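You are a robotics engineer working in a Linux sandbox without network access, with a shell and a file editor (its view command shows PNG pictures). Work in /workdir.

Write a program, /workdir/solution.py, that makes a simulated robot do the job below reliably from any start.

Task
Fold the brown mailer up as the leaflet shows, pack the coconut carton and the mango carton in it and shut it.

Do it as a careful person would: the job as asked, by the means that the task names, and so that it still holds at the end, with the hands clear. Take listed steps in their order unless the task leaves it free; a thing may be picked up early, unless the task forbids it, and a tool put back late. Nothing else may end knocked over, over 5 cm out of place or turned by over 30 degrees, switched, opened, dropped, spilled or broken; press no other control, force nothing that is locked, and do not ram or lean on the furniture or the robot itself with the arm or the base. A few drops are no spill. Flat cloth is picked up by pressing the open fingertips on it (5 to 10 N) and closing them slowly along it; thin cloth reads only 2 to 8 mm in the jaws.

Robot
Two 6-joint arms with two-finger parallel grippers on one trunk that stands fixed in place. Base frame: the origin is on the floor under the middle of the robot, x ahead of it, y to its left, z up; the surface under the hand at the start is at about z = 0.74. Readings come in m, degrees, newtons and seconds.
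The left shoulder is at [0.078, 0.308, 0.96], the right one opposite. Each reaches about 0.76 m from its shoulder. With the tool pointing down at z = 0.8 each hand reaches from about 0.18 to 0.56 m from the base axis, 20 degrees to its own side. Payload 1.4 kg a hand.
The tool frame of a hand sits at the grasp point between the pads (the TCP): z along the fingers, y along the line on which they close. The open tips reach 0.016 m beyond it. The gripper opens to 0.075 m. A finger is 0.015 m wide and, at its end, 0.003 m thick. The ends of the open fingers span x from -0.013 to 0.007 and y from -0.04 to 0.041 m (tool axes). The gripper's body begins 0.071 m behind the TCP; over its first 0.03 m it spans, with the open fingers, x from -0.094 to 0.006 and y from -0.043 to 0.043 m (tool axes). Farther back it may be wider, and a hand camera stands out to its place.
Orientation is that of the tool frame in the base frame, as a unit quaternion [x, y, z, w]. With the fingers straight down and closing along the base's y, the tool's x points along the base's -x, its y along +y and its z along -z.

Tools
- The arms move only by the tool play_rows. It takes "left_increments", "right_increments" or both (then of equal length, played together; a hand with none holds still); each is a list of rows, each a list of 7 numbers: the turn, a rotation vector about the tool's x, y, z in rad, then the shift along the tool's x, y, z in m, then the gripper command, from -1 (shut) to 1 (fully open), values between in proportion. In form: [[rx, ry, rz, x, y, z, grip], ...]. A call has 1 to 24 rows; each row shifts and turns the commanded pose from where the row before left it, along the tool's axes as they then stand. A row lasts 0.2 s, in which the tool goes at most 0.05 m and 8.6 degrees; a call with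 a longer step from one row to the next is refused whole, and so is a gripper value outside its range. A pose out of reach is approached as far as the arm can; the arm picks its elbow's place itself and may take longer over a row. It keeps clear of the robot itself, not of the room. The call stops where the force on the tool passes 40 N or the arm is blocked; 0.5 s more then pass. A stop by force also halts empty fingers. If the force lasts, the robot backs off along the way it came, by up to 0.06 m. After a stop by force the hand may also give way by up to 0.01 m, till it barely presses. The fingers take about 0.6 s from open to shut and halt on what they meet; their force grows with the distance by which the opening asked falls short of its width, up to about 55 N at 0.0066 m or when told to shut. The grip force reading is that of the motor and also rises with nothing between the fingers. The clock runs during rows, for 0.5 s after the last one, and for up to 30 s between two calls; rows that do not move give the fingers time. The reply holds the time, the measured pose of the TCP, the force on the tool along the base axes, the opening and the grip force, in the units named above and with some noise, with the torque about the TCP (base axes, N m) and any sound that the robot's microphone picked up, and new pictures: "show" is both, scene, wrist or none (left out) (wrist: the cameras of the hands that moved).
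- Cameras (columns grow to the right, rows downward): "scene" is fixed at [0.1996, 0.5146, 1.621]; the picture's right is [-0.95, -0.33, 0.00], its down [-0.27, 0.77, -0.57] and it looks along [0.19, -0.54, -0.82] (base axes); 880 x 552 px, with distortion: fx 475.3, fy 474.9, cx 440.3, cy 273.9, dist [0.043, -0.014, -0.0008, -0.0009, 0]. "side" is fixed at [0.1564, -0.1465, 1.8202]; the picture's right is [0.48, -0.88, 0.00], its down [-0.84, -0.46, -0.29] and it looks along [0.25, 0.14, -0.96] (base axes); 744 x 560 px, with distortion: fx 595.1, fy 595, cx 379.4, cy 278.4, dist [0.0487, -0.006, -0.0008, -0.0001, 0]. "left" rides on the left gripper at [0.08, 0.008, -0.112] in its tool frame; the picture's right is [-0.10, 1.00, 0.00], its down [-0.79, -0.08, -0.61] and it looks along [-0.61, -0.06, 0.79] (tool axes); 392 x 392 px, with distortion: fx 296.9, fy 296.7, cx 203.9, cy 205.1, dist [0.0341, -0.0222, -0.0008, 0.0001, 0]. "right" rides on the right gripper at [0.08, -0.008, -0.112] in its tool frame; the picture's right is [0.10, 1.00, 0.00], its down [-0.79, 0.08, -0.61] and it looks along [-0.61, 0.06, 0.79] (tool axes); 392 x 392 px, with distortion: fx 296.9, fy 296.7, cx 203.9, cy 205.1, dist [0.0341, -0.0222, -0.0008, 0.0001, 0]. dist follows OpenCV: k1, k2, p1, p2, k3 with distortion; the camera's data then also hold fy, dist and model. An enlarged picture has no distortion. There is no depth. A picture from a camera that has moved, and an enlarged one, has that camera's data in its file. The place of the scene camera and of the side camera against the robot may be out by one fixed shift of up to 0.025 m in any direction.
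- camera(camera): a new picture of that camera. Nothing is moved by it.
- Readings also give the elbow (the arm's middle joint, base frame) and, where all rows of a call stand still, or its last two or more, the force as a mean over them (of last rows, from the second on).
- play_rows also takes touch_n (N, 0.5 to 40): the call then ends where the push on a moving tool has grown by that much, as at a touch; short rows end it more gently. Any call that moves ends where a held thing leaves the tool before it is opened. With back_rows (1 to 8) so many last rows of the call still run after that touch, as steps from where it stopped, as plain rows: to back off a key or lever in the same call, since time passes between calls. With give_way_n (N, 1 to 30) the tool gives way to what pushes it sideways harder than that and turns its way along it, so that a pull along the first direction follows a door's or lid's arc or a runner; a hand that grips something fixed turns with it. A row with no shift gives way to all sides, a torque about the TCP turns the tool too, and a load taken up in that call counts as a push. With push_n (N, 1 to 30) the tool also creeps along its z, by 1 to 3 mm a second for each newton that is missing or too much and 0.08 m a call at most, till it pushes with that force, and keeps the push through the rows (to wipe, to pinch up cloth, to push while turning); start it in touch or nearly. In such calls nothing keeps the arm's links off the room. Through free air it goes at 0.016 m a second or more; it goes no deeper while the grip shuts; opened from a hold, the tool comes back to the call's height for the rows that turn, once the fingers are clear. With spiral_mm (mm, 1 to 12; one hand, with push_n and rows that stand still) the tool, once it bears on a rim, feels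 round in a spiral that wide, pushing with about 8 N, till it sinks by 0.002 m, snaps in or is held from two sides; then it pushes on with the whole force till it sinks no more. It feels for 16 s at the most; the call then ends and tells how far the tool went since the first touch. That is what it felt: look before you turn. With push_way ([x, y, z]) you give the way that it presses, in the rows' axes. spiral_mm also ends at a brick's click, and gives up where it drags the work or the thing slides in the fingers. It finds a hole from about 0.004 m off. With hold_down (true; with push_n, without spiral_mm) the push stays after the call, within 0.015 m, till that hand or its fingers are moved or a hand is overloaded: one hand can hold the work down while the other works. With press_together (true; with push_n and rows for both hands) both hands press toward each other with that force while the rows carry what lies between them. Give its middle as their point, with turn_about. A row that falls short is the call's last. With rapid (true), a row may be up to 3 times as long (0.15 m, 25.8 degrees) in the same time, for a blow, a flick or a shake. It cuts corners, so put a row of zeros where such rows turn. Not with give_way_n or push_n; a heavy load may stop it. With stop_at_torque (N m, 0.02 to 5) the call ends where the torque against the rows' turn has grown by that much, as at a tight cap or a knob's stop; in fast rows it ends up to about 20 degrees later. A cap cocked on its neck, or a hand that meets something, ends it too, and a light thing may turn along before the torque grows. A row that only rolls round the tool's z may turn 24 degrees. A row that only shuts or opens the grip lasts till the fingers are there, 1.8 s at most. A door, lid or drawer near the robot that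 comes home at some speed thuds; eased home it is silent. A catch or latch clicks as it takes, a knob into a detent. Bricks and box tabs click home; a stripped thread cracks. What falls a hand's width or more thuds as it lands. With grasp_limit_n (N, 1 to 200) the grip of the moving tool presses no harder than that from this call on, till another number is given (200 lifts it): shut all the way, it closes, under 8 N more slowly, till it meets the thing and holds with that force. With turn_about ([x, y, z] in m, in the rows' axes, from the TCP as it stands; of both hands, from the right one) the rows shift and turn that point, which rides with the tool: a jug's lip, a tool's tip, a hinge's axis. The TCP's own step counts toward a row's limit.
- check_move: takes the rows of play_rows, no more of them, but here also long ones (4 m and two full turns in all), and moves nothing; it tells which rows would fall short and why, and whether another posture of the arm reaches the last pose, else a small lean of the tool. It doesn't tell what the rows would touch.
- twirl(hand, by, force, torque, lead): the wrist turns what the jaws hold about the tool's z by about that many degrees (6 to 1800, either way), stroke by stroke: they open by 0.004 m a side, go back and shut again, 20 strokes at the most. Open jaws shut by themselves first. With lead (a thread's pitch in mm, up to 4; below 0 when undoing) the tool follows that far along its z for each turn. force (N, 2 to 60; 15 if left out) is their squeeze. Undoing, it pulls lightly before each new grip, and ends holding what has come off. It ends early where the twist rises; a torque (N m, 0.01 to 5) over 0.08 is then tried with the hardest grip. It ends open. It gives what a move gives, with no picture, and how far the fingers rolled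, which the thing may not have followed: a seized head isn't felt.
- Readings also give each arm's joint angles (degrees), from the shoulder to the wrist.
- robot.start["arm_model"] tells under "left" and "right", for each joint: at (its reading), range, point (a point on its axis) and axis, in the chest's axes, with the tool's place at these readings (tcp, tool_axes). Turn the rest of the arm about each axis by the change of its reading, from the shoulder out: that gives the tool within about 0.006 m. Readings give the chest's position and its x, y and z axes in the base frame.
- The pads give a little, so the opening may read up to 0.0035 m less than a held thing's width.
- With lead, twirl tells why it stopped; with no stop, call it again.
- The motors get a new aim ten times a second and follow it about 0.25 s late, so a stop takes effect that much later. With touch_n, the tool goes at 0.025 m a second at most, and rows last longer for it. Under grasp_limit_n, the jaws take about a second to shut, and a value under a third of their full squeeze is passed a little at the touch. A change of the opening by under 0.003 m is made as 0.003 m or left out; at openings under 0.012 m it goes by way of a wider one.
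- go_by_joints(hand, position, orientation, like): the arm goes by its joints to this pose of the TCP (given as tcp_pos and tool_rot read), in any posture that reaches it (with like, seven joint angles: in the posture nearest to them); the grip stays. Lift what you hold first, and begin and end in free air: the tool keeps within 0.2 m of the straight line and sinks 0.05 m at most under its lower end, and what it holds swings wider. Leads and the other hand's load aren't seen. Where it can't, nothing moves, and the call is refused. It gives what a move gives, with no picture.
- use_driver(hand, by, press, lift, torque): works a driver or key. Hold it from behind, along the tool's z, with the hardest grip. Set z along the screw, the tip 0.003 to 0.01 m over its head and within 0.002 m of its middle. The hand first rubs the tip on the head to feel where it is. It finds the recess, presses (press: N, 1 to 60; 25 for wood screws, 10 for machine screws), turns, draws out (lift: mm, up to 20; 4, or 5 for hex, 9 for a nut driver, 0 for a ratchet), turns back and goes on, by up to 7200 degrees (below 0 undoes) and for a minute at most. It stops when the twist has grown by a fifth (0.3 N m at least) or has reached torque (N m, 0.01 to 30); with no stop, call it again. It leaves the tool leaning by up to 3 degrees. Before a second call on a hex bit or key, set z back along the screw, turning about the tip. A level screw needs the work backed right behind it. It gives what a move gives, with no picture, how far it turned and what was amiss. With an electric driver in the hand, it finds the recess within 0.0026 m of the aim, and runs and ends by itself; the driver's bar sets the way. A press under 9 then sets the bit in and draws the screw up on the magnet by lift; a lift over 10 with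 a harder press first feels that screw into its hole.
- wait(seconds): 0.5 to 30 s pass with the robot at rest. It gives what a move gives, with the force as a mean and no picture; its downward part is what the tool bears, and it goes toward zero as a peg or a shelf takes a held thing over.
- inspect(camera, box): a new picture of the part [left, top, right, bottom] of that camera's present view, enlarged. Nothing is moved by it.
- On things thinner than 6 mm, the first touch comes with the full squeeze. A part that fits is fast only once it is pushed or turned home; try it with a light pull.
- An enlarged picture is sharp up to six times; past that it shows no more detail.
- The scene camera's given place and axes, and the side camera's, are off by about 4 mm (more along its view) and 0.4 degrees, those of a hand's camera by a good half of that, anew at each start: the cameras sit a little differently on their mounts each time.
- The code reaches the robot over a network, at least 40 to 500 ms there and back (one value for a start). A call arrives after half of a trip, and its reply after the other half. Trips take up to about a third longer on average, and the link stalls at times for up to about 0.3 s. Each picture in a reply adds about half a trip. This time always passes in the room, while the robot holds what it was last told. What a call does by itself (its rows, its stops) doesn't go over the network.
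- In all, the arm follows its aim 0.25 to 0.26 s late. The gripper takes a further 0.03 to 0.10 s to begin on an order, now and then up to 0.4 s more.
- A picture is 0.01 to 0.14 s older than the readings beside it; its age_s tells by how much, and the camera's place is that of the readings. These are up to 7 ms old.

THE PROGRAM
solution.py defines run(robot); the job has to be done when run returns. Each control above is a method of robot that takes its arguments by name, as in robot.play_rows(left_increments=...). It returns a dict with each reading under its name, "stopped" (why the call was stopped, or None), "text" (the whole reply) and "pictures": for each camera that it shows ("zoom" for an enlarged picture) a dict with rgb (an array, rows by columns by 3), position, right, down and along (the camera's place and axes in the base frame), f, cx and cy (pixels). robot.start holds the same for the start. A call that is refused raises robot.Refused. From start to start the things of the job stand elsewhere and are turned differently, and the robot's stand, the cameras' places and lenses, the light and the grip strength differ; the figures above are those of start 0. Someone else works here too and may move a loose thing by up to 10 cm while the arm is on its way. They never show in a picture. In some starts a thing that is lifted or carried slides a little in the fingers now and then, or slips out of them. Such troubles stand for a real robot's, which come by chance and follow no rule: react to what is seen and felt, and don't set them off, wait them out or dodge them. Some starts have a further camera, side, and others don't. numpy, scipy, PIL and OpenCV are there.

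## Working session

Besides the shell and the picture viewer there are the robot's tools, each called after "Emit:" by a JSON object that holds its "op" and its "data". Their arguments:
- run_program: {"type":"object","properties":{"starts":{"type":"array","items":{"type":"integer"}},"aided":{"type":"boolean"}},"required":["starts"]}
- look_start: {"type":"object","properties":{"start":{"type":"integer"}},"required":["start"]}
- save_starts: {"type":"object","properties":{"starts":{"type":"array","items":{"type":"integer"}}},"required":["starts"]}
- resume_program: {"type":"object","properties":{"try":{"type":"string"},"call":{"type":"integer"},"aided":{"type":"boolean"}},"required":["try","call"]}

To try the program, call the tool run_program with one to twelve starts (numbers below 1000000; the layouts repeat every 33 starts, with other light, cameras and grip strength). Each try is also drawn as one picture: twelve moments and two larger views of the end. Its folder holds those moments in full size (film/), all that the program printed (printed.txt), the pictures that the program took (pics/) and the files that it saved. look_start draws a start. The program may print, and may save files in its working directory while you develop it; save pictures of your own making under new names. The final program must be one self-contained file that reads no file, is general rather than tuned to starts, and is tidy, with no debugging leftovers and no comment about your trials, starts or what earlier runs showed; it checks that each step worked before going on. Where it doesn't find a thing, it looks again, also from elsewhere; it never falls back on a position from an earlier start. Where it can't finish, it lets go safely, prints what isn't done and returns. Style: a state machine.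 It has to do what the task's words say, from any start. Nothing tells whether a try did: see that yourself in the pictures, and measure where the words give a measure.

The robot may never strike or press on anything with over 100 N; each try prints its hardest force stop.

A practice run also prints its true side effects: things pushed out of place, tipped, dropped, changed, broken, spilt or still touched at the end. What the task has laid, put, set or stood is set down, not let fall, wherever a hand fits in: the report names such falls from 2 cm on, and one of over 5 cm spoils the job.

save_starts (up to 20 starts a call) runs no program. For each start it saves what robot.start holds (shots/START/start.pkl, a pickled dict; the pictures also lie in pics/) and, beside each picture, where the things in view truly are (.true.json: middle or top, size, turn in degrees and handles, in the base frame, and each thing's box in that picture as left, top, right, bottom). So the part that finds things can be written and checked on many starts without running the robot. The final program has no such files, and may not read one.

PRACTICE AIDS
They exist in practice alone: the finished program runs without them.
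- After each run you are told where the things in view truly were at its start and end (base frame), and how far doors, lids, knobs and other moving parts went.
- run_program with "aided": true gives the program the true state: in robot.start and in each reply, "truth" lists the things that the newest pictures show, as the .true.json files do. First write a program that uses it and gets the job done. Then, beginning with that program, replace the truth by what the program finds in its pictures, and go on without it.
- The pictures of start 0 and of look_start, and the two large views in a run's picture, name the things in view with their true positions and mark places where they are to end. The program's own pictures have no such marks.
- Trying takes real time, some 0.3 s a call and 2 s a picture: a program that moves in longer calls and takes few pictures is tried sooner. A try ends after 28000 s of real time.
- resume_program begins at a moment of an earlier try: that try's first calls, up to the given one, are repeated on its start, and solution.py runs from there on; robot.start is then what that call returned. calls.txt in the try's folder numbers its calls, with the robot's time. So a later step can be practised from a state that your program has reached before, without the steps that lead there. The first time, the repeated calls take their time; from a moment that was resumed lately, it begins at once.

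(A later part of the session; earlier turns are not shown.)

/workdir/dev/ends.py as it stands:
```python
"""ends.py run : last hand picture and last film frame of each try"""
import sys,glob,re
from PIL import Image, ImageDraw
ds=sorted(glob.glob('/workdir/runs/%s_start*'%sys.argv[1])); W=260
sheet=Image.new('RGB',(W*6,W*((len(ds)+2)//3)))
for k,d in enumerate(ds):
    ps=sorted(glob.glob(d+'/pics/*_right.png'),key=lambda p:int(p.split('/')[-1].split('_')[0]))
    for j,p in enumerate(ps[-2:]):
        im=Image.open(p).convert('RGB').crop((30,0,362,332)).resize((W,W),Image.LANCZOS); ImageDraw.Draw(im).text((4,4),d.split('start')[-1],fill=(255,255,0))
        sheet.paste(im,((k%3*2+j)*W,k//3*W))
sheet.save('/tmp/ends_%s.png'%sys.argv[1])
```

Emit:
{"op": "run_program", "data": {"starts": [341929,232640,950623,721954,489486,96067,763990,818641,976060,905377,956795,686926], "aided": false}}

```text
start 341929: the program ran to its end; ended at 1459 s after 708 calls; force stops 0; side effects: none; picture: runs/122_start341929/film.png
truly, at the start (base frame, m): brown mailer middle [0.381, -0.052, 0.741], turned 122.0 degrees; coconut carton middle [0.45, 0.292, 0.75], turned -111.0 degrees; brown mailer inside top [0.378, -0.054, 0.743], turned 122.0 degrees; mango carton middle [0.532, -0.333, 0.75], turned 126.0 degrees; brown mailer right wall top middle [0.298, 0.084, 0.741], turned to 0.0 degrees (shut 90.0, open 0.0); brown mailer right inner wall middle [0.28, 0.113, 0.741], turned to 0.0 degrees (shut 90.0, open 0.0); brown mailer right outer wall middle [0.316, 0.054, 0.741], turned to -0.0 degrees (shut 90.0, open 0.0); brown mailer right front ear middle [0.395, 0.091, 0.741], turned to -0.0 degrees (shut 90.0, open 0.0); brown mailer right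 back ear middle [0.247, 0.0, 0.741], turned to 0.0 degrees (shut 90.0, open 0.0); brown mailer front wall middle [0.456, -0.006, 0.741], turned to 0.0 degrees (shut 90.0, open 0.0); brown mailer back wall middle [0.306, -0.098, 0.741], turned to -0.0 degrees (shut 90.0, open 0.0); brown mailer right lid wing middle [0.177, -0.054, 0.741], turned to 0.0 degrees (shut 90.0, open 0.0); brown mailer left lid wing middle [0.287, -0.233, 0.741], turned to 0.0 degrees (shut 90.0, open 0.0); brown mailer lid middle [0.233, -0.144, 0.741], turned to -0.0 degrees (shut 90.0, open 0.0); brown mailer left front ear middle [0.515, -0.105, 0.741], turned to -0.0 degrees (shut 90.0, open 0.0); brown mailer left outer wall middle [0.447, -0.159, 0.741], turned to -0.0 degrees (shut 90.0, open 0.0)
truly, at the end (base frame, m): brown mailer middle [0.404, 0.007, 0.741], turned -88.0 degrees; coconut carton middle [0.397, 0.007, 0.753], turned 90.0 degrees; brown mailer inside top [0.408, 0.007, 0.743], turned -88.0 degrees; mango carton middle [0.399, 0.014, 0.774], turned -86.0 degrees
truly, parts that move: brown mailer right wall top turns from 90 (shut) to 0 (open) degrees: 0 at the start, -0.1 to 98.7 on the way, 89.8 at the end; brown mailer right inner wall turns from 90 (shut) to 0 (open) degrees: 0 at the start, 0 to 109.8 on the way, 89.5 at the end; brown mailer right outer wall turns from 90 (shut) to 0 (open) degrees: -0 at the start, -0 to 90.4 on the way, 89.6 at the end; brown mailer right front ear turns from 90 (shut) to 0 (open) degrees: -0 at the start, -36.2 to 150.5 on the way, 89.5 at the end; brown mailer right back ear turns from 90 (shut) to 0 (open) degrees: 0 at the start, 0 to 152.5 on the way, 89.5 at the end; brown mailer front wall turns from 90 (shut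) to 0 (open) degrees: 0 at the start, 0 to 148.8 on the way, 89.3 at the end; brown mailer back wall turns from 90 (shut) to 0 (open) degrees: -0 at the start, -0 to 91.2 on the way, 91 at the end; brown mailer right lid wing turns from 90 (shut) to 0 (open) degrees: 0 at the start, 0 to 157.5 on the way, 93.1 at the end

start 232640: the program ran to its end; ended at 1430 s after 753 calls; force stops 1, the hardest at 40 N; side effects: none; picture: runs/122_start232640/film.png
truly, at the start (base frame, m): brown mailer middle [0.399, -0.023, 0.741], turned -154.0 degrees; coconut carton middle [0.286, 0.298, 0.75], turned -48.0 degrees; brown mailer inside top [0.401, -0.027, 0.743], turned -154.0 degrees; mango carton middle [0.293, -0.361, 0.75], turned -118.0 degrees; brown mailer front wall middle [0.361, 0.055, 0.741], turned to 0.0 degrees (shut 90.0, open 0.0); brown mailer right front ear middle [0.258, 0.004, 0.741], turned to -0.0 degrees (shut 90.0, open 0.0); brown mailer left front ear middle [0.465, 0.105, 0.741], turned to -0.0 degrees (shut 90.0, open 0.0); brown mailer right back ear middle [0.334, -0.152, 0.741], turned to 0.0 degrees (shut 90.0, open 0.0); brown mailer right wall top middle [0.256, -0.093, 0.741], turned to -0.0 degrees (shut 90.0, open 0.0); brown mailer right inner wall middle [0.225, -0.108, 0.741], turned to 0.0 degrees (shut 90.0, open 0.0); brown mailer right outer wall middle [0.287, -0.078, 0.741], turned to -0.0 degrees (shut 90.0, open 0.0); brown mailer right lid wing middle [0.381, -0.227, 0.741], turned to 0.0 degrees (shut 90.0, open 0.0); brown mailer left outer wall middle [0.512, 0.031, 0.741], turned to -0.0 degrees (shut 90.0, open 0.0); brown mailer back wall middle [0.438, -0.103, 0.741], turned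 to -0.0 degrees (shut 90.0, open 0.0); brown mailer left wall top middle [0.543, 0.047, 0.741], turned to 0.0 degrees (shut 90.0, open 0.0); brown mailer lid middle [0.476, -0.18, 0.741], turned to -0.0 degrees (shut 90.0, open 0.0)
truly, at the end (base frame, m): brown mailer middle [0.407, 0.009, 0.741], turned -90.0 degrees; coconut carton middle [0.399, 0.01, 0.753], turned -93.0 degrees; brown mailer inside top [0.411, 0.009, 0.743], turned -90.0 degrees; mango carton middle [0.403, 0.009, 0.774], turned -88.0 degrees
truly, parts that move: brown mailer front wall turns from 90 (shut) to 0 (open) degrees: 0 at the start, 0 to 150.8 on the way, 89.3 at the end; brown mailer right front ear turns from 90 (shut) to 0 (open) degrees: -0 at the start, -44.2 to 151.3 on the way, 89.5 at the end; brown mailer left front ear turns from 90 (shut) to 0 (open) degrees: -0 at the start, -44 to 151.4 on the way, 89.5 at the end; brown mailer right back ear turns from 90 (shut) to 0 (open) degrees: 0 at the start, 0 to 150.9 on the way, 89.5 at the end; brown mailer right wall top turns from 90 (shut) to 0 (open) degrees: -0 at the start, -0.1 to 98.5 on the way, 89.8 at the end; brown mailer right inner wall turns from 90 (shut) to 0 (open) degrees: 0 at the start, 0 to 109.4 on the way, 89.5 at the end; brown mailer right outer wall turns from 90 (shut) to 0 (open) degrees: -0 at the start, -0 to 90.4 on the way, 89.6 at the end; brown mailer right lid wing turns from 90 (shut) to 0 (open) degrees: 0 at the start, 0 to 156.2 on the way, 92.2 at the end
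raise the back wall: stopped in row 1 (right hand): the force on the tool passed its limit at 40 N 
raise the back wall: the mailer isn't to be seen where it was

start 950623: the program ran to its end; ended at 1622 s after 757 calls; force stops 0; side effects: none; picture: runs/122_start950623/film.png
truly, at the start (base frame, m): brown mailer middle [0.442, -0.074, 0.741], turned 70.0 degrees; coconut carton middle [0.413, 0.221, 0.75], turned 62.0 degrees; brown mailer inside top [0.438, -0.073, 0.743], turned 70.0 degrees; mango carton middle [0.452, -0.395, 0.75], turned 154.0 degrees; brown mailer right lid wing middle [0.313, 0.084, 0.741], turned to 0.0 degrees (shut 90.0, open 0.0); brown mailer lid middle [0.278, -0.015, 0.741], turned to -0.0 degrees (shut 90.0, open 0.0); brown mailer tuck flap middle [0.2, 0.013, 0.741], turned to -0.0 degrees (shut 90.0, open 0.0); brown mailer back wall middle [0.359, -0.044, 0.741], turned to -0.0 degrees (shut 90.0, open 0.0); brown mailer right back ear middle [0.399, 0.063, 0.741], turned to 0.0 degrees (shut 90.0, open 0.0); brown mailer left lid wing middle [0.242, -0.114, 0.741], turned to 0.0 degrees (shut 90.0, open 0.0); brown mailer left back ear middle [0.322, -0.153, 0.741], turned to 0.0 degrees (shut 90.0, open 0.0); brown mailer right outer wall middle [0.484, 0.043, 0.741], turned to -0.0 degrees (shut 90.0, open 0.0); brown mailer right wall top middle [0.496, 0.076, 0.741], turned to 0.0 degrees (shut 90.0, open 0.0); brown mailer right inner wall middle [0.508, 0.108, 0.741], turned to 0.0 degrees (shut 90.0, open 0.0); brown mailer left outer wall middle [0.4, -0.192, 0.741], turned to -0.0 degrees (shut 90.0, open 0.0); brown mailer left inner wall middle [0.376, -0.257, 0.741], turned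 to 0.0 degrees (shut 90.0, open 0.0)
truly, at the end (base frame, m): brown mailer middle [0.407, -0.009, 0.741], turned -87.0 degrees; coconut carton middle [0.4, -0.007, 0.753], turned -89.0 degrees; mango carton middle [0.397, -0.01, 0.774], turned -85.0 degrees
truly, parts that move: brown mailer right lid wing turns from 90 (shut) to 0 (open) degrees: 0 at the start, 0 to 158 on the way, 93.5 at the end; brown mailer lid turns from 90 (shut) to 0 (open) degrees: -0 at the start, -19 to 89.4 on the way, 89.3 at the end; brown mailer tuck flap turns from 90 (shut) to 0 (open) degrees: -0 at the start, -0.3 to 121.4 on the way, 90.3 at the end; brown mailer back wall turns from 90 (shut) to 0 (open) degrees: -0 at the start, -0 to 91.2 on the way, 91 at the end; brown mailer right back ear turns from 90 (shut) to 0 (open) degrees: 0 at the start, 0 to 152.7 on the way, 89.5 at the end; brown mailer left lid wing turns from 90 (shut) to 0 (open) degrees: 0 at the start, 0 to 155.4 on the way, 91.9 at the end; brown mailer left back ear turns from 90 (shut) to 0 (open) degrees: 0 at the start, 0 to 148.7 on the way, 89.5 at the end; brown mailer right outer wall turns from 90 (shut) to 0 (open) degrees: -0 at the start, -0 to 90.4 on the way, 89.6 at the end
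lay out the blank: the mango carton isn't in the hand

start 721954: the program ran to its end; ended at 1437 s after 716 calls; force stops 0; side effects: none; picture: runs/122_start721954/film.png
truly, at the start (base frame, m): brown mailer middle [0.358, 0.045, 0.741], turned -161.0 degrees; coconut carton middle [0.395, 0.316, 0.75], turned -37.0 degrees; brown mailer inside top [0.359, 0.042, 0.743], turned -161.0 degrees; mango carton middle [0.389, -0.369, 0.75], turned 75.0 degrees; brown mailer right lid wing middle [0.314, -0.154, 0.741], turned to 0.0 degrees (shut 90.0, open 0.0); brown mailer right back ear middle [0.277, -0.074, 0.741], turned to 0.0 degrees (shut 90.0, open 0.0); brown mailer lid middle [0.414, -0.12, 0.741], turned to -0.0 degrees (shut 90.0, open 0.0); brown mailer back wall middle [0.386, -0.038, 0.741], turned to -0.0 degrees (shut 90.0, open 0.0); brown mailer front wall middle [0.33, 0.128, 0.741], turned to 0.0 degrees (shut 90.0, open 0.0); brown mailer right front ear middle [0.221, 0.09, 0.741], turned to -0.0 degrees (shut 90.0, open 0.0); brown mailer tuck flap middle [0.441, -0.198, 0.741], turned to -0.0 degrees (shut 90.0, open 0.0); brown mailer right outer wall middle [0.239, 0.005, 0.741], turned to -0.0 degrees (shut 90.0, open 0.0); brown mailer right wall top middle [0.206, -0.006, 0.741], turned to -0.0 degrees (shut 90.0, open 0.0); brown mailer left front ear middle [0.439, 0.164, 0.741], turned to -0.0 degrees (shut 90.0, open 0.0); brown mailer right inner wall middle [0.174, -0.017, 0.741], turned to -0.0 degrees (shut 90.0, open 0.0); brown mailer left lid wing middle [0.514, -0.086, 0.741], turned to 0.0 degrees (shut 90.0, open 0.0)
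truly, at the end (base frame, m): brown mailer middle [0.412, -0.008, 0.741], turned -89.0 degrees; coconut carton middle [0.405, -0.006, 0.753], turned -92.0 degrees; brown mailer inside top [0.416, -0.008, 0.743], turned -89.0 degrees; mango carton middle [0.404, -0.011, 0.774], turned 93.0 degrees
truly, parts that move: brown mailer right lid wing turns from 90 (shut) to 0 (open) degrees: 0 at the start, 0 to 156.3 on the way, 92.3 at the end; brown mailer right back ear turns from 90 (shut) to 0 (open) degrees: 0 at the start, 0 to 150.8 on the way, 89.5 at the end; brown mailer lid turns from 90 (shut) to 0 (open) degrees: -0 at the start, -19.5 to 88.9 on the way, 88.8 at the end; brown mailer back wall turns from 90 (shut) to 0 (open) degrees: -0 at the start, -0 to 91.2 on the way, 91 at the end; brown mailer front wall turns from 90 (shut) to 0 (open) degrees: 0 at the start, 0 to 150.6 on the way, 89.3 at the end; brown mailer right front ear turns from 90 (shut) to 0 (open) degrees: -0 at the start, -43.3 to 152.5 on the way, 89.5 at the end; brown mailer tuck flap turns from 90 (shut) to 0 (open) degrees: -0 at the start, -0.4 to 123.9 on the way, 90.8 at the end; brown mailer right outer wall turns from 90 (shut) to 0 (open) degrees: -0 at the start, -0 to 90.4 on the way, 89.6 at the end
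lay out the blank: the mango carton isn't in the hand

start 489486: the program ran to its end; ended at 1600 s after 763 calls; force stops 1, the hardest at 40 N; side effects: none; picture: runs/122_start489486/film.png
truly, at the start (base frame, m): brown mailer middle [0.491, 0.062, 0.741], turned 98.0 degrees; coconut carton middle [0.545, 0.341, 0.75], turned -139.0 degrees; brown mailer inside top [0.487, 0.062, 0.743], turned 98.0 degrees; mango carton middle [0.483, -0.339, 0.75], turned -59.0 degrees; brown mailer left lid wing middle [0.333, -0.067, 0.741], turned to 0.0 degrees (shut 90.0, open 0.0); brown mailer left back ear middle [0.422, -0.064, 0.741], turned to 0.0 degrees (shut 90.0, open 0.0); brown mailer lid middle [0.318, 0.037, 0.741], turned to -0.0 degrees (shut 90.0, open 0.0); brown mailer tuck flap middle [0.236, 0.024, 0.741], turned to -0.0 degrees (shut 90.0, open 0.0); brown mailer back wall middle [0.404, 0.049, 0.741], turned to -0.0 degrees (shut 90.0, open 0.0); brown mailer left outer wall middle [0.509, -0.061, 0.741], turned to -0.0 degrees (shut 90.0, open 0.0); brown mailer left wall top middle [0.514, -0.096, 0.741], turned to 0.0 degrees (shut 90.0, open 0.0); brown mailer left inner wall middle [0.519, -0.13, 0.741], turned to 0.0 degrees (shut 90.0, open 0.0); brown mailer right lid wing middle [0.302, 0.141, 0.741], turned to 0.0 degrees (shut 90.0, open 0.0); brown mailer right back ear middle [0.388, 0.163, 0.741], turned to 0.0 degrees (shut 90.0, open 0.0); brown mailer left front ear middle [0.593, -0.039, 0.741], turned to -0.0 degrees (shut 90.0, open 0.0); brown mailer front wall middle [0.578, 0.075, 0.741], turned to 0.0 degrees (shut 90.0, open 0.0)
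truly, at the end (base frame, m): brown mailer middle [0.379, -0.015, 0.741], turned -86.0 degrees; coconut carton middle [0.377, -0.01, 0.753], turned 94.0 degrees; brown mailer inside top [0.383, -0.015, 0.743], turned -86.0 degrees; mango carton middle [0.369, -0.023, 0.774], turned 98.0 degrees
truly, parts that move: brown mailer left lid wing turns from 90 (shut) to 0 (open) degrees: 0 at the start, 0 to 157.7 on the way, 89.1 at the end; brown mailer left back ear turns from 90 (shut) to 0 (open) degrees: 0 at the start, 0 to 152.4 on the way, 89.5 at the end; brown mailer lid turns from 90 (shut) to 0 (open) degrees: -0 at the start, -20.1 to 88.6 on the way, 88.6 at the end; brown mailer tuck flap turns from 90 (shut) to 0 (open) degrees: -0 at the start, -0.5 to 122.8 on the way, 91 at the end; brown mailer back wall turns from 90 (shut) to 0 (open) degrees: -0 at the start, -0 to 91.2 on the way, 91 at the end; brown mailer left outer wall turns from 90 (shut) to 0 (open) degrees: -0 at the start, -0 to 90.4 on the way, 89.6 at the end; brown mailer left wall top turns from 90 (shut) to 0 (open) degrees: 0 at the start, -0.1 to 98.3 on the way, 89.8 at the end; brown mailer left inner wall turns from 90 (shut) to 0 (open) degrees: 0 at the start, 0 to 110.7 on the way, 89.6 at the end
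bend the front wall: stopped in row 8 (left hand): the force on the tool passed its limit at 40 N

start 96067: the program ran to its end; ended at 1438 s after 710 calls; force stops 0; side effects: none; picture: runs/122_start96067/film.png
truly, at the start (base frame, m): brown mailer middle [0.372, -0.056, 0.741], turned -99.0 degrees; coconut carton middle [0.434, 0.34, 0.75], turned 78.0 degrees; brown mailer inside top [0.376, -0.057, 0.743], turned -99.0 degrees; mango carton middle [0.527, -0.287, 0.75], turned -40.0 degrees; brown mailer left inner wall middle [0.402, 0.136, 0.741], turned to 0.0 degrees (shut 90.0, open 0.0); brown mailer right front ear middle [0.269, -0.156, 0.741], turned to -0.0 degrees (shut 90.0, open 0.0); brown mailer front wall middle [0.285, -0.042, 0.741], turned to 0.0 degrees (shut 90.0, open 0.0); brown mailer left wall top middle [0.397, 0.102, 0.741], turned to 0.0 degrees (shut 90.0, open 0.0); brown mailer right outer wall middle [0.353, -0.18, 0.741], turned to -0.0 degrees (shut 90.0, open 0.0); brown mailer left outer wall middle [0.392, 0.067, 0.741], turned to -0.0 degrees (shut 90.0, open 0.0); brown mailer right wall top middle [0.347, -0.214, 0.741], turned to 0.0 degrees (shut 90.0, open 0.0); brown mailer left front ear middle [0.304, 0.071, 0.741], turned to -0.0 degrees (shut 90.0, open 0.0); brown mailer right inner wall middle [0.342, -0.248, 0.741], turned to 0.0 degrees (shut 90.0, open 0.0); brown mailer right back ear middle [0.44, -0.183, 0.741], turned to 0.0 degrees (shut 90.0, open 0.0); brown mailer back wall middle [0.459, -0.07, 0.741], turned to -0.0 degrees (shut 90.0, open 0.0); brown mailer left back ear middle [0.476, 0.044, 0.741], turned to 0.0 degrees (shut 90.0, open 0.0)
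truly, at the end (base frame, m): brown mailer middle [0.398, -0.011, 0.741], turned -91.0 degrees; coconut carton middle [0.391, -0.011, 0.753], turned -95.0 degrees; brown mailer inside top [0.402, -0.011, 0.743], turned -91.0 degrees; mango carton middle [0.394, -0.008, 0.774], turned 91.0 degrees
truly, parts that move: brown mailer left inner wall turns from 90 (shut) to 0 (open) degrees: 0 at the start, 0 to 108.8 on the way, 90.6 at the end; brown mailer right front ear turns from 90 (shut) to 0 (open) degrees: -0 at the start, -48.3 to 151.8 on the way, 89.5 at the end; brown mailer front wall turns from 90 (shut) to 0 (open) degrees: 0 at the start, 0 to 151.9 on the way, 89.3 at the end; brown mailer left wall top turns from 90 (shut) to 0 (open) degrees: 0 at the start, 0 to 98.3 on the way, 88.7 at the end; brown mailer right outer wall turns from 90 (shut) to 0 (open) degrees: -0 at the start, -0 to 90.4 on the way, 89.6 at the end; brown mailer left outer wall turns from 90 (shut) to 0 (open) degrees: -0 at the start, -0 to 90.4 on the way, 89.6 at the end; brown mailer right wall top turns from 90 (shut) to 0 (open) degrees: 0 at the start, -0.1 to 98.6 on the way, 90.5 at the end; brown mailer left front ear turns from 90 (shut) to 0 (open) degrees: -0 at the start, -48.2 to 154.2 on the way, 89.5 at the end

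start 763990: the program ran to its end; ended at 1661 s after 731 calls; force stops 0; side effects: none; picture: runs/122_start763990/film.png
truly, at the start (base frame, m): brown mailer middle [0.46, 0.078, 0.741], turned -126.0 degrees; coconut carton middle [0.615, 0.327, 0.75], turned -119.0 degrees; brown mailer inside top [0.463, 0.075, 0.743], turned -126.0 degrees; mango carton middle [0.648, -0.316, 0.75], turned -136.0 degrees; brown mailer front wall middle [0.389, 0.13, 0.741], turned to 0.0 degrees (shut 90.0, open 0.0); brown mailer left front ear middle [0.459, 0.222, 0.741], turned to -0.0 degrees (shut 90.0, open 0.0); brown mailer right front ear middle [0.322, 0.037, 0.741], turned to -0.0 degrees (shut 90.0, open 0.0); brown mailer left outer wall middle [0.534, 0.178, 0.741], turned to -0.0 degrees (shut 90.0, open 0.0); brown mailer right outer wall middle [0.386, -0.023, 0.741], turned to -0.0 degrees (shut 90.0, open 0.0); brown mailer left wall top middle [0.555, 0.206, 0.741], turned to 0.0 degrees (shut 90.0, open 0.0); brown mailer right wall top middle [0.365, -0.051, 0.741], turned to 0.0 degrees (shut 90.0, open 0.0); brown mailer back wall middle [0.531, 0.025, 0.741], turned to -0.0 degrees (shut 90.0, open 0.0); brown mailer left inner wall middle [0.575, 0.234, 0.741], turned to 0.0 degrees (shut 90.0, open 0.0); brown mailer right inner wall middle [0.345, -0.078, 0.741], turned to 0.0 degrees (shut 90.0, open 0.0); brown mailer left back ear middle [0.598, 0.119, 0.741], turned to 0.0 degrees (shut 90.0, open 0.0); brown mailer right back ear middle [0.461, -0.066, 0.741], turned to 0.0 degrees (shut 90.0, open 0.0)
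truly, at the end (base frame, m): brown mailer middle [0.375, 0.003, 0.741], turned -88.0 degrees; coconut carton middle [0.369, 0.002, 0.753], turned 89.0 degrees; brown mailer inside top [0.379, 0.003, 0.743], turned -88.0 degrees; mango carton middle [0.371, 0.001, 0.774], turned -87.0 degrees
truly, parts that move: brown mailer front wall turns from 90 (shut) to 0 (open) degrees: 0 at the start, 0 to 149.6 on the way, 89.3 at the end; brown mailer left front ear turns from 90 (shut) to 0 (open) degrees: -0 at the start, -39.1 to 151.5 on the way, 89.5 at the end; brown mailer right front ear turns from 90 (shut) to 0 (open) degrees: -0 at the start, -39.5 to 152.6 on the way, 89.5 at the end; brown mailer left outer wall turns from 90 (shut) to 0 (open) degrees: -0 at the start, -0 to 90.4 on the way, 89.6 at the end; brown mailer right outer wall turns from 90 (shut) to 0 (open) degrees: -0 at the start, -0 to 90.4 on the way, 89.6 at the end; brown mailer left wall top turns from 90 (shut) to 0 (open) degrees: 0 at the start, -0.1 to 99.1 on the way, 90 at the end; brown mailer right wall top turns from 90 (shut) to 0 (open) degrees: 0 at the start, -0.1 to 98.9 on the way, 88.8 at the end; brown mailer back wall turns from 90 (shut) to 0 (open) degrees: -0 at the start, -0 to 91.2 on the way, 91 at the end
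pack the coconut carton: the coconut carton isn't in the hand

start 818641: the program ran to its end; ended at 1495 s after 738 calls; force stops 2, the hardest at 40 N; side effects: none; picture: runs/122_start818641/film.png
truly, at the start (base frame, m): brown mailer middle [0.449, 0.077, 0.741], turned -128.0 degrees; coconut carton middle [0.611, 0.347, 0.75], turned 160.0 degrees; brown mailer inside top [0.452, 0.074, 0.743], turned -128.0 degrees; mango carton middle [0.689, -0.197, 0.75], turned 47.0 degrees; brown mailer left front ear middle [0.453, 0.221, 0.741], turned to -0.0 degrees (shut 90.0, open 0.0); brown mailer front wall middle [0.38, 0.131, 0.741], turned to 0.0 degrees (shut 90.0, open 0.0)
truly, at the end (base frame, m): brown mailer middle [0.397, 0.003, 0.741], turned -88.0 degrees; coconut carton middle [0.391, 0.006, 0.753], turned 89.0 degrees; brown mailer inside top [0.401, 0.003, 0.743], turned -88.0 degrees; mango carton middle [0.39, 0.003, 0.774], turned 94.0 degrees
truly, parts that move: brown mailer left front ear turns from 90 (shut) to 0 (open) degrees: -0 at the start, -53.4 to 154.3 on the way, 89.5 at the end; brown mailer front wall turns from 90 (shut) to 0 (open) degrees: 0 at the start, 0 to 153.4 on the way, 89.3 at the end; brown mailer left outer wall turns from 90 (shut) to 0 (open) degrees: -0 at the start, -0 to 90.4 on the way, 89.6 at the end; brown mailer left wall top turns from 90 (shut) to 0 (open) degrees: 0 at the start, -0.1 to 98 on the way, 89.9 at the end; brown mailer left inner wall turns from 90 (shut) to 0 (open) degrees: 0 at the start, 0 to 109.2 on the way, 89.5 at the end; brown mailer left back ear turns from 90 (shut) to 0 (open) degrees: 0 at the start, 0 to 150.3 on the way, 89.5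 at the end; brown mailer back wall turns from 90 (shut) to 0 (open) degrees: -0 at the start, -0 to 91.2 on the way, 91 at the end; brown mailer right front ear turns from 90 (shut) to 0 (open) degrees: -0 at the start, -53.4 to 152 on the way, 89.5 at the end
bend the front wall: stopped in row 7 (left hand): the force on the tool passed its limit at 40 N 
raise the back wall: stopped in row 1 (right hand): the force on the tool passed its limit at 40 N

start 976060: the program ran to its end; ended at 1731 s after 721 calls; force stops 0; side effects: none; picture: runs/122_start976060/film.png
truly, at the start (base frame, m): brown mailer middle [0.546, 0.188, 0.741], turned 150.0 degrees; coconut carton middle [0.398, 0.433, 0.75], turned -154.0 degrees; brown mailer inside top [0.544, 0.184, 0.743], turned 150.0 degrees; mango carton middle [0.638, -0.178, 0.75], turned 101.0 degrees; brown mailer right inner wall middle [0.378, 0.286, 0.741], turned to 0.0 degrees (shut 90.0, open 0.0); brown mailer right wall top middle [0.408, 0.268, 0.741], turned to 0.0 degrees (shut 90.0, open 0.0); brown mailer right outer wall middle [0.438, 0.251, 0.741], turned to -0.0 degrees (shut 90.0, open 0.0); brown mailer right front ear middle [0.49, 0.32, 0.741], turned to -0.0 degrees (shut 90.0, open 0.0); brown mailer right back ear middle [0.403, 0.171, 0.741], turned to 0.0 degrees (shut 90.0, open 0.0); brown mailer right lid wing middle [0.367, 0.09, 0.741], turned to 0.0 degrees (shut 90.0, open 0.0); brown mailer front wall middle [0.59, 0.263, 0.741], turned to 0.0 degrees (shut 90.0, open 0.0); brown mailer back wall middle [0.501, 0.112, 0.741], turned to -0.0 degrees (shut 90.0, open 0.0); brown mailer lid middle [0.458, 0.037, 0.741], turned to -0.0 degrees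 (shut 90.0, open 0.0); brown mailer left outer wall middle [0.654, 0.124, 0.741], turned to -0.0 degrees (shut 90.0, open 0.0); brown mailer left front ear middle [0.689, 0.204, 0.741], turned to -0.0 degrees (shut 90.0, open 0.0); brown mailer left back ear middle [0.601, 0.055, 0.741], turned to 0.0 degrees (shut 90.0, open 0.0)
truly, at the end (base frame, m): brown mailer middle [0.386, 0.015, 0.741], turned -87.0 degrees; coconut carton middle [0.381, 0.016, 0.753], turned 91.0 degrees; brown mailer inside top [0.39, 0.016, 0.743], turned -87.0 degrees; mango carton middle [0.38, 0.017, 0.774], turned 96.0 degrees
truly, parts that move: brown mailer right inner wall turns from 90 (shut) to 0 (open) degrees: 0 at the start, 0 to 108.7 on the way, 90.6 at the end; brown mailer right wall top turns from 90 (shut) to 0 (open) degrees: 0 at the start, -0.1 to 98 on the way, 88.7 at the end; brown mailer right outer wall turns from 90 (shut) to 0 (open) degrees: -0 at the start, -0 to 90.4 on the way, 89.6 at the end; brown mailer right front ear turns from 90 (shut) to 0 (open) degrees: -0 at the start, -54.2 to 156 on the way, 89.5 at the end; brown mailer right back ear turns from 90 (shut) to 0 (open) degrees: 0 at the start, 0 to 150.8 on the way, 89.5 at the end; brown mailer right lid wing turns from 90 (shut) to 0 (open) degrees: 0 at the start, 0 to 158.7 on the way, 93.9 at the end; brown mailer front wall turns from 90 (shut) to 0 (open) degrees: 0 at the start, 0 to 153.7 on the way, 89.3 at the end; brown mailer back wall turns from 90 (shut) to 0 (open) degrees: -0 at the start, -0 to 91.2 on the way, 91 at the end
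lay out the blank: the mango carton isn't in the hand

start 905377: the program ran to its end; ended at 1717 s after 828 calls; force stops 0; side effects: none; picture: runs/122_start905377/film.png
truly, at the start (base frame, m): brown mailer middle [0.429, -0.141, 0.741], turned -90.0 degrees; coconut carton middle [0.544, 0.231, 0.75], turned -156.0 degrees; brown mailer inside top [0.433, -0.141, 0.743], turned -90.0 degrees; mango carton middle [0.567, -0.379, 0.75], turned -150.0 degrees; brown mailer right inner wall middle [0.43, -0.336, 0.741], turned to 0.0 degrees (shut 90.0, open 0.0); brown mailer right wall top middle [0.43, -0.301, 0.741], turned to 0.0 degrees (shut 90.0, open 0.0); brown mailer right front ear middle [0.343, -0.256, 0.741], turned to -0.0 degrees (shut 90.0, open 0.0); brown mailer right outer wall middle [0.43, -0.266, 0.741], turned to -0.0 degrees (shut 90.0, open 0.0)
truly, at the end (base frame, m): brown mailer middle [0.403, -0.002, 0.741], turned -89.0 degrees; coconut carton middle [0.397, 0.001, 0.753], turned 88.0 degrees; brown mailer inside top [0.407, -0.002, 0.743], turned -89.0 degrees; mango carton middle [0.398, -0.002, 0.774], turned -87.0 degrees
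truly, parts that move: brown mailer right inner wall turns from 90 (shut) to 0 (open) degrees: 0 at the start, 0 to 100.7 on the way, 89.5 at the end; brown mailer right wall top turns from 90 (shut) to 0 (open) degrees: 0 at the start, -0.1 to 99.1 on the way, 89.8 at the end; brown mailer right front ear turns from 90 (shut) to 0 (open) degrees: -0 at the start, -43.8 to 154.5 on the way, 89.5 at the end; brown mailer right outer wall turns from 90 (shut) to 0 (open) degrees: -0 at the start, -0 to 90.4 on the way, 89.6 at the end; brown mailer left inner wall turns from 90 (shut) to 0 (open) degrees: 0 at the start, 0 to 109.8 on the way, 89.4 at the end; brown mailer left wall top turns from 90 (shut) to 0 (open) degrees: 0 at the start, -0.1 to 98.6 on the way, 90 at the end; brown mailer left outer wall turns from 90 (shut) to 0 (open) degrees: -0 at the start, -0 to 90.5 on the way, 89.6 at the end; brown mailer left back ear turns from 90 (shut) to 0 (open) degrees: 0 at the start, 0 to 165 on the way, 89.5 at the end
turn up the left back ear: stopped in row 2 (left hand): the arm was blocked (arm near the other arm); the commanded pose is now the measured one
turn up the left back ear: stopped in row 6 (left hand): the arm was blocked (arm near the other arm); the commanded pose is now the measured one
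turn up the left back ear: stopped in row 7 (left hand): the arm was blocked (arm near the other arm); the commanded pose is now the measured one

start 956795: the program ran to its end; ended at 1411 s after 662 calls; force stops 0; side effects: none; picture: runs/122_start956795/film.png
truly, at the start (base frame, m): brown mailer middle [0.353, -0.034, 0.741], turned -70.0 degrees; coconut carton middle [0.593, 0.159, 0.75], turned 150.0 degrees; brown mailer inside top [0.356, -0.032, 0.743], turned -70.0 degrees; mango carton middle [0.605, -0.284, 0.75], turned 143.0 degrees; brown mailer left inner wall middle [0.286, 0.149, 0.741], turned to 0.0 degrees (shut 90.0, open 0.0); brown mailer left wall top middle [0.298, 0.116, 0.741], turned to 0.0 degrees (shut 90.0, open 0.0); brown mailer right inner wall middle [0.419, -0.216, 0.741], turned to 0.0 degrees (shut 90.0, open 0.0); brown mailer left back ear middle [0.394, 0.104, 0.741], turned to 0.0 degrees (shut 90.0, open 0.0); brown mailer left outer wall middle [0.31, 0.084, 0.741], turned to -0.0 degrees (shut 90.0, open 0.0); brown mailer right front ear middle [0.311, -0.171, 0.741], turned to -0.0 degrees (shut 90.0, open 0.0); brown mailer right wall top middle [0.408, -0.184, 0.741], turned to 0.0 degrees (shut 90.0, open 0.0); brown mailer left lid wing middle [0.48, 0.125, 0.741], turned to 0.0 degrees (shut 90.0, open 0.0)
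truly, at the end (base frame, m): brown mailer middle [0.388, -0.002, 0.741], turned -88.0 degrees; coconut carton middle [0.383, 0.004, 0.753], turned 90.0 degrees; brown mailer inside top [0.392, -0.002, 0.743], turned -88.0 degrees; mango carton middle [0.384, 0.003, 0.774], turned -86.0 degrees
truly, parts that move: brown mailer left inner wall turns from 90 (shut) to 0 (open) degrees: 0 at the start, 0 to 109.4 on the way, 89.2 at the end; brown mailer left wall top turns from 90 (shut) to 0 (open) degrees: 0 at the start, -0.1 to 98.2 on the way, 90.2 at the end; brown mailer right inner wall turns from 90 (shut) to 0 (open) degrees: 0 at the start, 0 to 109.4 on the way, 88.6 at the end; brown mailer left back ear turns from 90 (shut) to 0 (open) degrees: 0 at the start, 0 to 150.2 on the way, 89.5 at the end; brown mailer left outer wall turns from 90 (shut) to 0 (open) degrees: -0 at the start, -0 to 90.4 on the way, 89.6 at the end; brown mailer right front ear turns from 90 (shut) to 0 (open) degrees: -0 at the start, -49.7 to 152 on the way, 89.5 at the end; brown mailer right wall top turns from 90 (shut) to 0 (open) degrees: 0 at the start, -0.1 to 99.2 on the way, 90.7 at the end; brown mailer left lid wing turns from 90 (shut) to 0 (open) degrees: 0 at the start, 0 to 160.4 on the way, 95 at the end

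start 686926: the program ran to its end; ended at 1552 s after 741 calls; force stops 0; side effects: none; picture: runs/122_start686926/film.png
truly, at the start (base frame, m): brown mailer middle [0.518, -0.111, 0.741], turned 113.0 degrees; coconut carton middle [0.409, 0.196, 0.75], turned 2.0 degrees; brown mailer inside top [0.515, -0.112, 0.743], turned 113.0 degrees; mango carton middle [0.509, -0.38, 0.75], turned -157.0 degrees; brown mailer left lid wing middle [0.398, -0.275, 0.741], turned to 0.0 degrees (shut 90.0, open 0.0); brown mailer right lid wing middle [0.316, -0.081, 0.741], turned to 0.0 degrees (shut 90.0, open 0.0); brown mailer lid middle [0.358, -0.178, 0.741], turned to -0.0 degrees (shut 90.0, open 0.0); brown mailer tuck flap middle [0.281, -0.21, 0.741], turned to -0.0 degrees (shut 90.0, open 0.0); brown mailer right back ear middle [0.394, -0.038, 0.741], turned to 0.0 degrees (shut 90.0, open 0.0); brown mailer left back ear middle [0.483, -0.25, 0.741], turned to 0.0 degrees (shut 90.0, open 0.0); brown mailer right inner wall middle [0.443, 0.069, 0.741], turned to 0.0 degrees (shut 90.0, open 0.0); brown mailer back wall middle [0.437, -0.145, 0.741], turned to -0.0 degrees (shut 90.0, open 0.0); brown mailer right wall top middle [0.457, 0.037, 0.741], turned to 0.0 degrees (shut 90.0, open 0.0); brown mailer right outer wall middle [0.47, 0.005, 0.741], turned to -0.0 degrees (shut 90.0, open 0.0); brown mailer left outer wall middle [0.567, -0.226, 0.741], turned to -0.0 degrees (shut 90.0, open 0.0); brown mailer left wall top middle [0.58, -0.258, 0.741], turned to 0.0 degrees (shut 90.0, open 0.0)
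truly, at the end (base frame, m): brown mailer middle [0.409, -0.006, 0.741], turned -87.0 degrees; coconut carton middle [0.402, -0.001, 0.753], turned -89.0 degrees; brown mailer inside top [0.413, -0.006, 0.743], turned -87.0 degrees; mango carton middle [0.397, -0.01, 0.774], turned -85.0 degrees
truly, parts that move: brown mailer left lid wing turns from 90 (shut) to 0 (open) degrees: 0 at the start, 0 to 157.1 on the way, 92.8 at the end; brown mailer right lid wing turns from 90 (shut) to 0 (open) degrees: 0 at the start, 0 to 159.7 on the way, 94.5 at the end; brown mailer lid turns from 90 (shut) to 0 (open) degrees: -0 at the start, -18 to 90.1 on the way, 89.9 at the end; brown mailer tuck flap turns from 90 (shut) to 0 (open) degrees: -0 at the start, -0.3 to 122.2 on the way, 89.7 at the end; brown mailer right back ear turns from 90 (shut) to 0 (open) degrees: 0 at the start, 0 to 151.6 on the way, 89.5 at the end; brown mailer left back ear turns from 90 (shut) to 0 (open) degrees: 0 at the start, 0 to 149.1 on the way, 89.5 at the end; brown mailer right inner wall turns from 90 (shut) to 0 (open) degrees: 0 at the start, 0 to 109.7 on the way, 89.5 at the end; brown mailer back wall turns from 90 (shut) to 0 (open) degrees: -0 at the start, -0 to 91.2 on the way, 91 at the end
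```

```bash
cd /workdir && python dev/ends.py 122 && for d in runs/122_*; do echo "== $d"; cat $d/printed.txt | tail -5; done; cmp solution.py /tmp/solution_121.py && cmp solution.py runs/122_start686926/solution.py && echo same
```

```text
== runs/122_start232640
raise the back wall: stopped in row 1 (right hand): the force on the tool passed its limit at 40 N 
raise the back wall: the mailer isn't to be seen where it was
== runs/122_start341929
== runs/122_start489486
bend the front wall: stopped in row 8 (left hand): the force on the tool passed its limit at 40 N 
== runs/122_start686926
== runs/122_start721954
lay out the blank: the mango carton isn't in the hand
== runs/122_start763990
pack the coconut carton: the coconut carton isn't in the hand
== runs/122_start818641
bend the front wall: stopped in row 7 (left hand): the force on the tool passed its limit at 40 N 
raise the back wall: stopped in row 1 (right hand): the force on the tool passed its limit at 40 N 
== runs/122_start905377
turn up the left back ear: stopped in row 2 (left hand): the arm was blocked (arm near the other arm); the commanded pose is now the measured one
turn up the left back ear: stopped in row 6 (left hand): the arm was blocked (arm near the other arm); the commanded pose is now the measured one
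turn up the left back ear: stopped in row 7 (left hand): the arm was blocked (arm near the other arm); the commanded pose is now the measured one
== runs/122_start950623
lay out the blank: the mango carton isn't in the hand
== runs/122_start956795
== runs/122_start96067
== runs/122_start976060
lay out the blank: the mango carton isn't in the hand
same
```

View /tmp/ends_122.png

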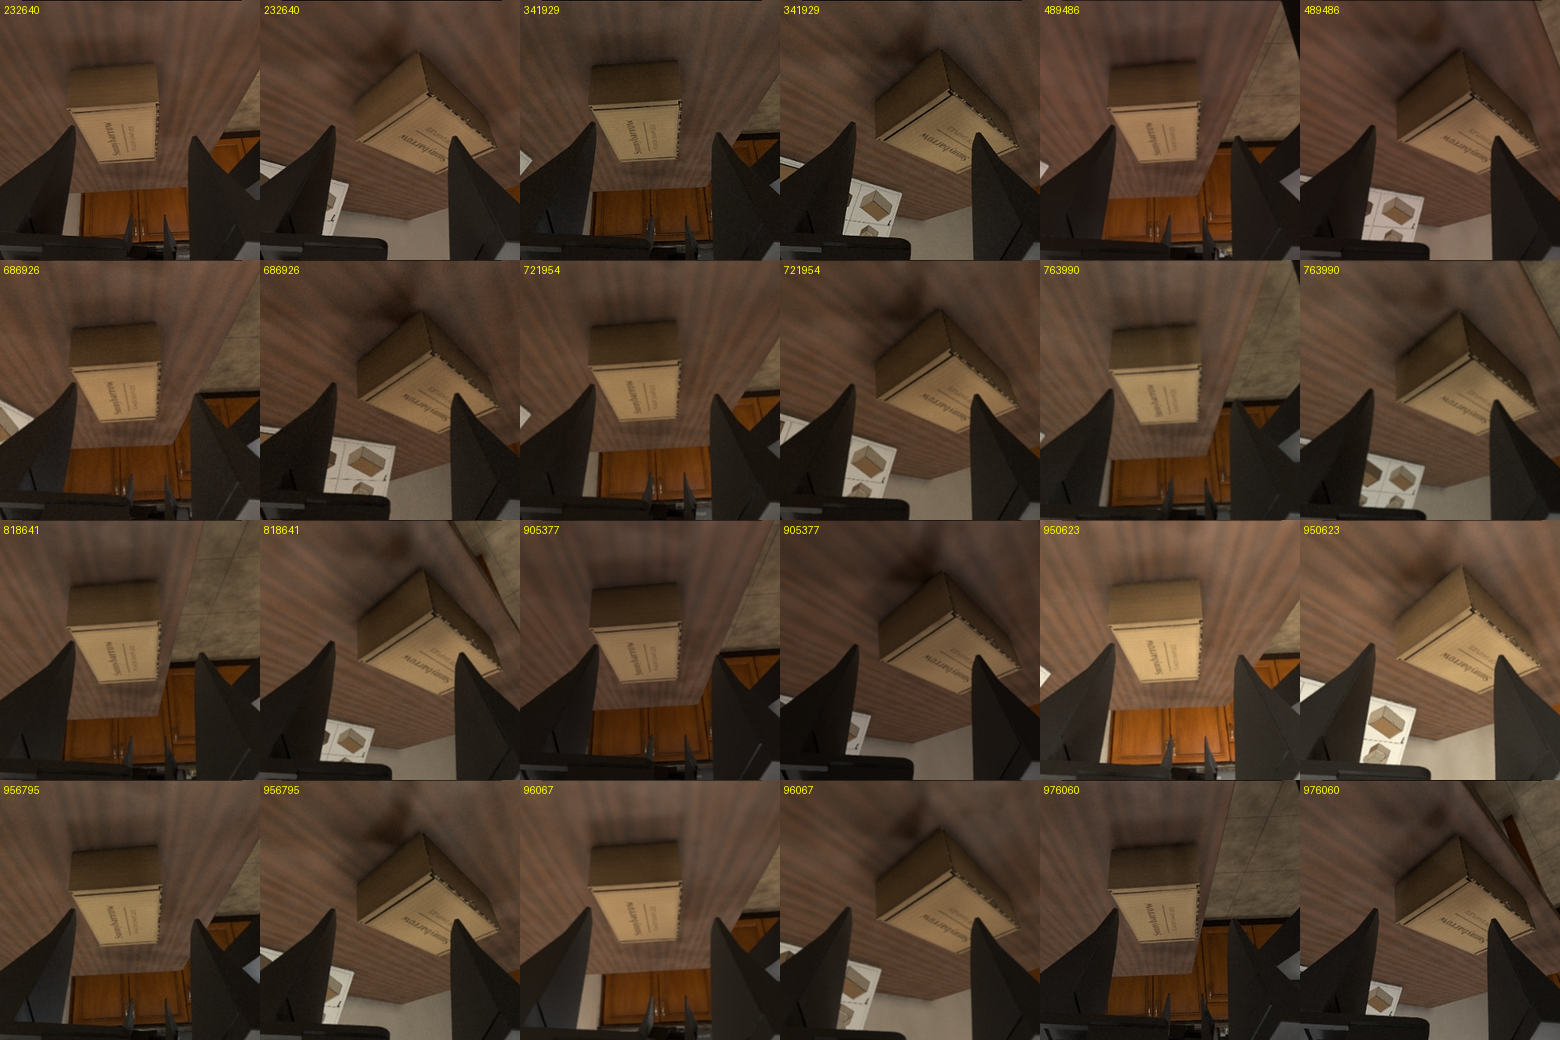

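```bash
cd /workdir && python -m py_compile solution.py && grep -n -E "^import|^from|open\(|np\.load|pickle|truth|imwrite|\.save\(|print\(" solution.py; echo ---; grep -n -i -E "(#|\"\"\").*\b(trial|debug|todo|run [0-9]|start [0-9]|earlier run|layout)" solution.py; echo ---; python -m pyflakes solution.py 2>&1 | head; head -20 solution.py
```

```text
4:from the table top. The mailer's own frame has u to its right, v toward its lid, z up.
6:from collections import Counter
7:from contextlib import suppress
8:from functools import partial
9:from typing import Callable, NamedTuple
11:import cv2
12:import numpy as np
13:from scipy.ndimage import map_coordinates
14:from scipy.optimize import least_squares
15:from scipy.spatial import cKDTree
16:from scipy.spatial.transform import Rotation
2239:        print(f"{name}: {trouble}")
2244:        print(f"{name}: {trouble}")
2255:        print("Not done:", ", ".join(list(STATES)[list(STATES).index(name):]))
---
---
python3.13: No module named pyflakes
"""Fold a roll-end mailer from its flat blank, pack two cartons in it and shut it.

Lengths are in mm and angles in degrees. "World" is the base frame with z counted
from the table top. The mailer's own frame has u to its right, v toward its lid, z up.
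"""
from collections import Counter
from contextlib import suppress
from functools import partial
from typing import Callable, NamedTuple

import cv2
import numpy as np
from scipy.ndimage import map_coordinates
from scipy.optimize import least_squares
from scipy.spatial import cKDTree
from scipy.spatial.transform import Rotation

TABLE = np.array([0.0, 0.0, 740.0])
UP = np.array([0.0, 0.0, 1.0])
FINGER = 16.0           # fingertips beyond the TCP
```

View /workdir/runs/122_start905377/film.png

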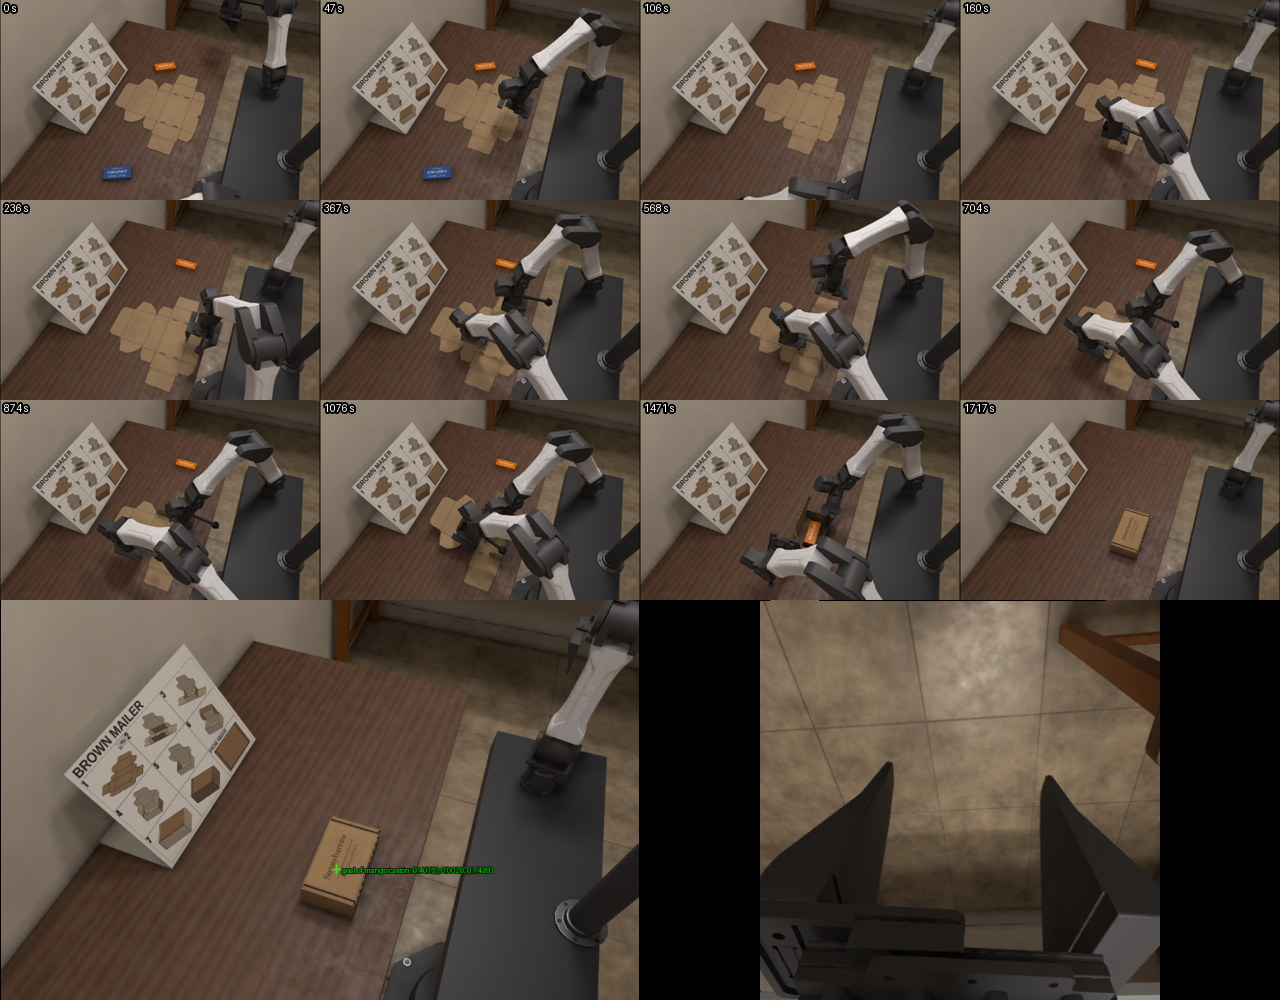

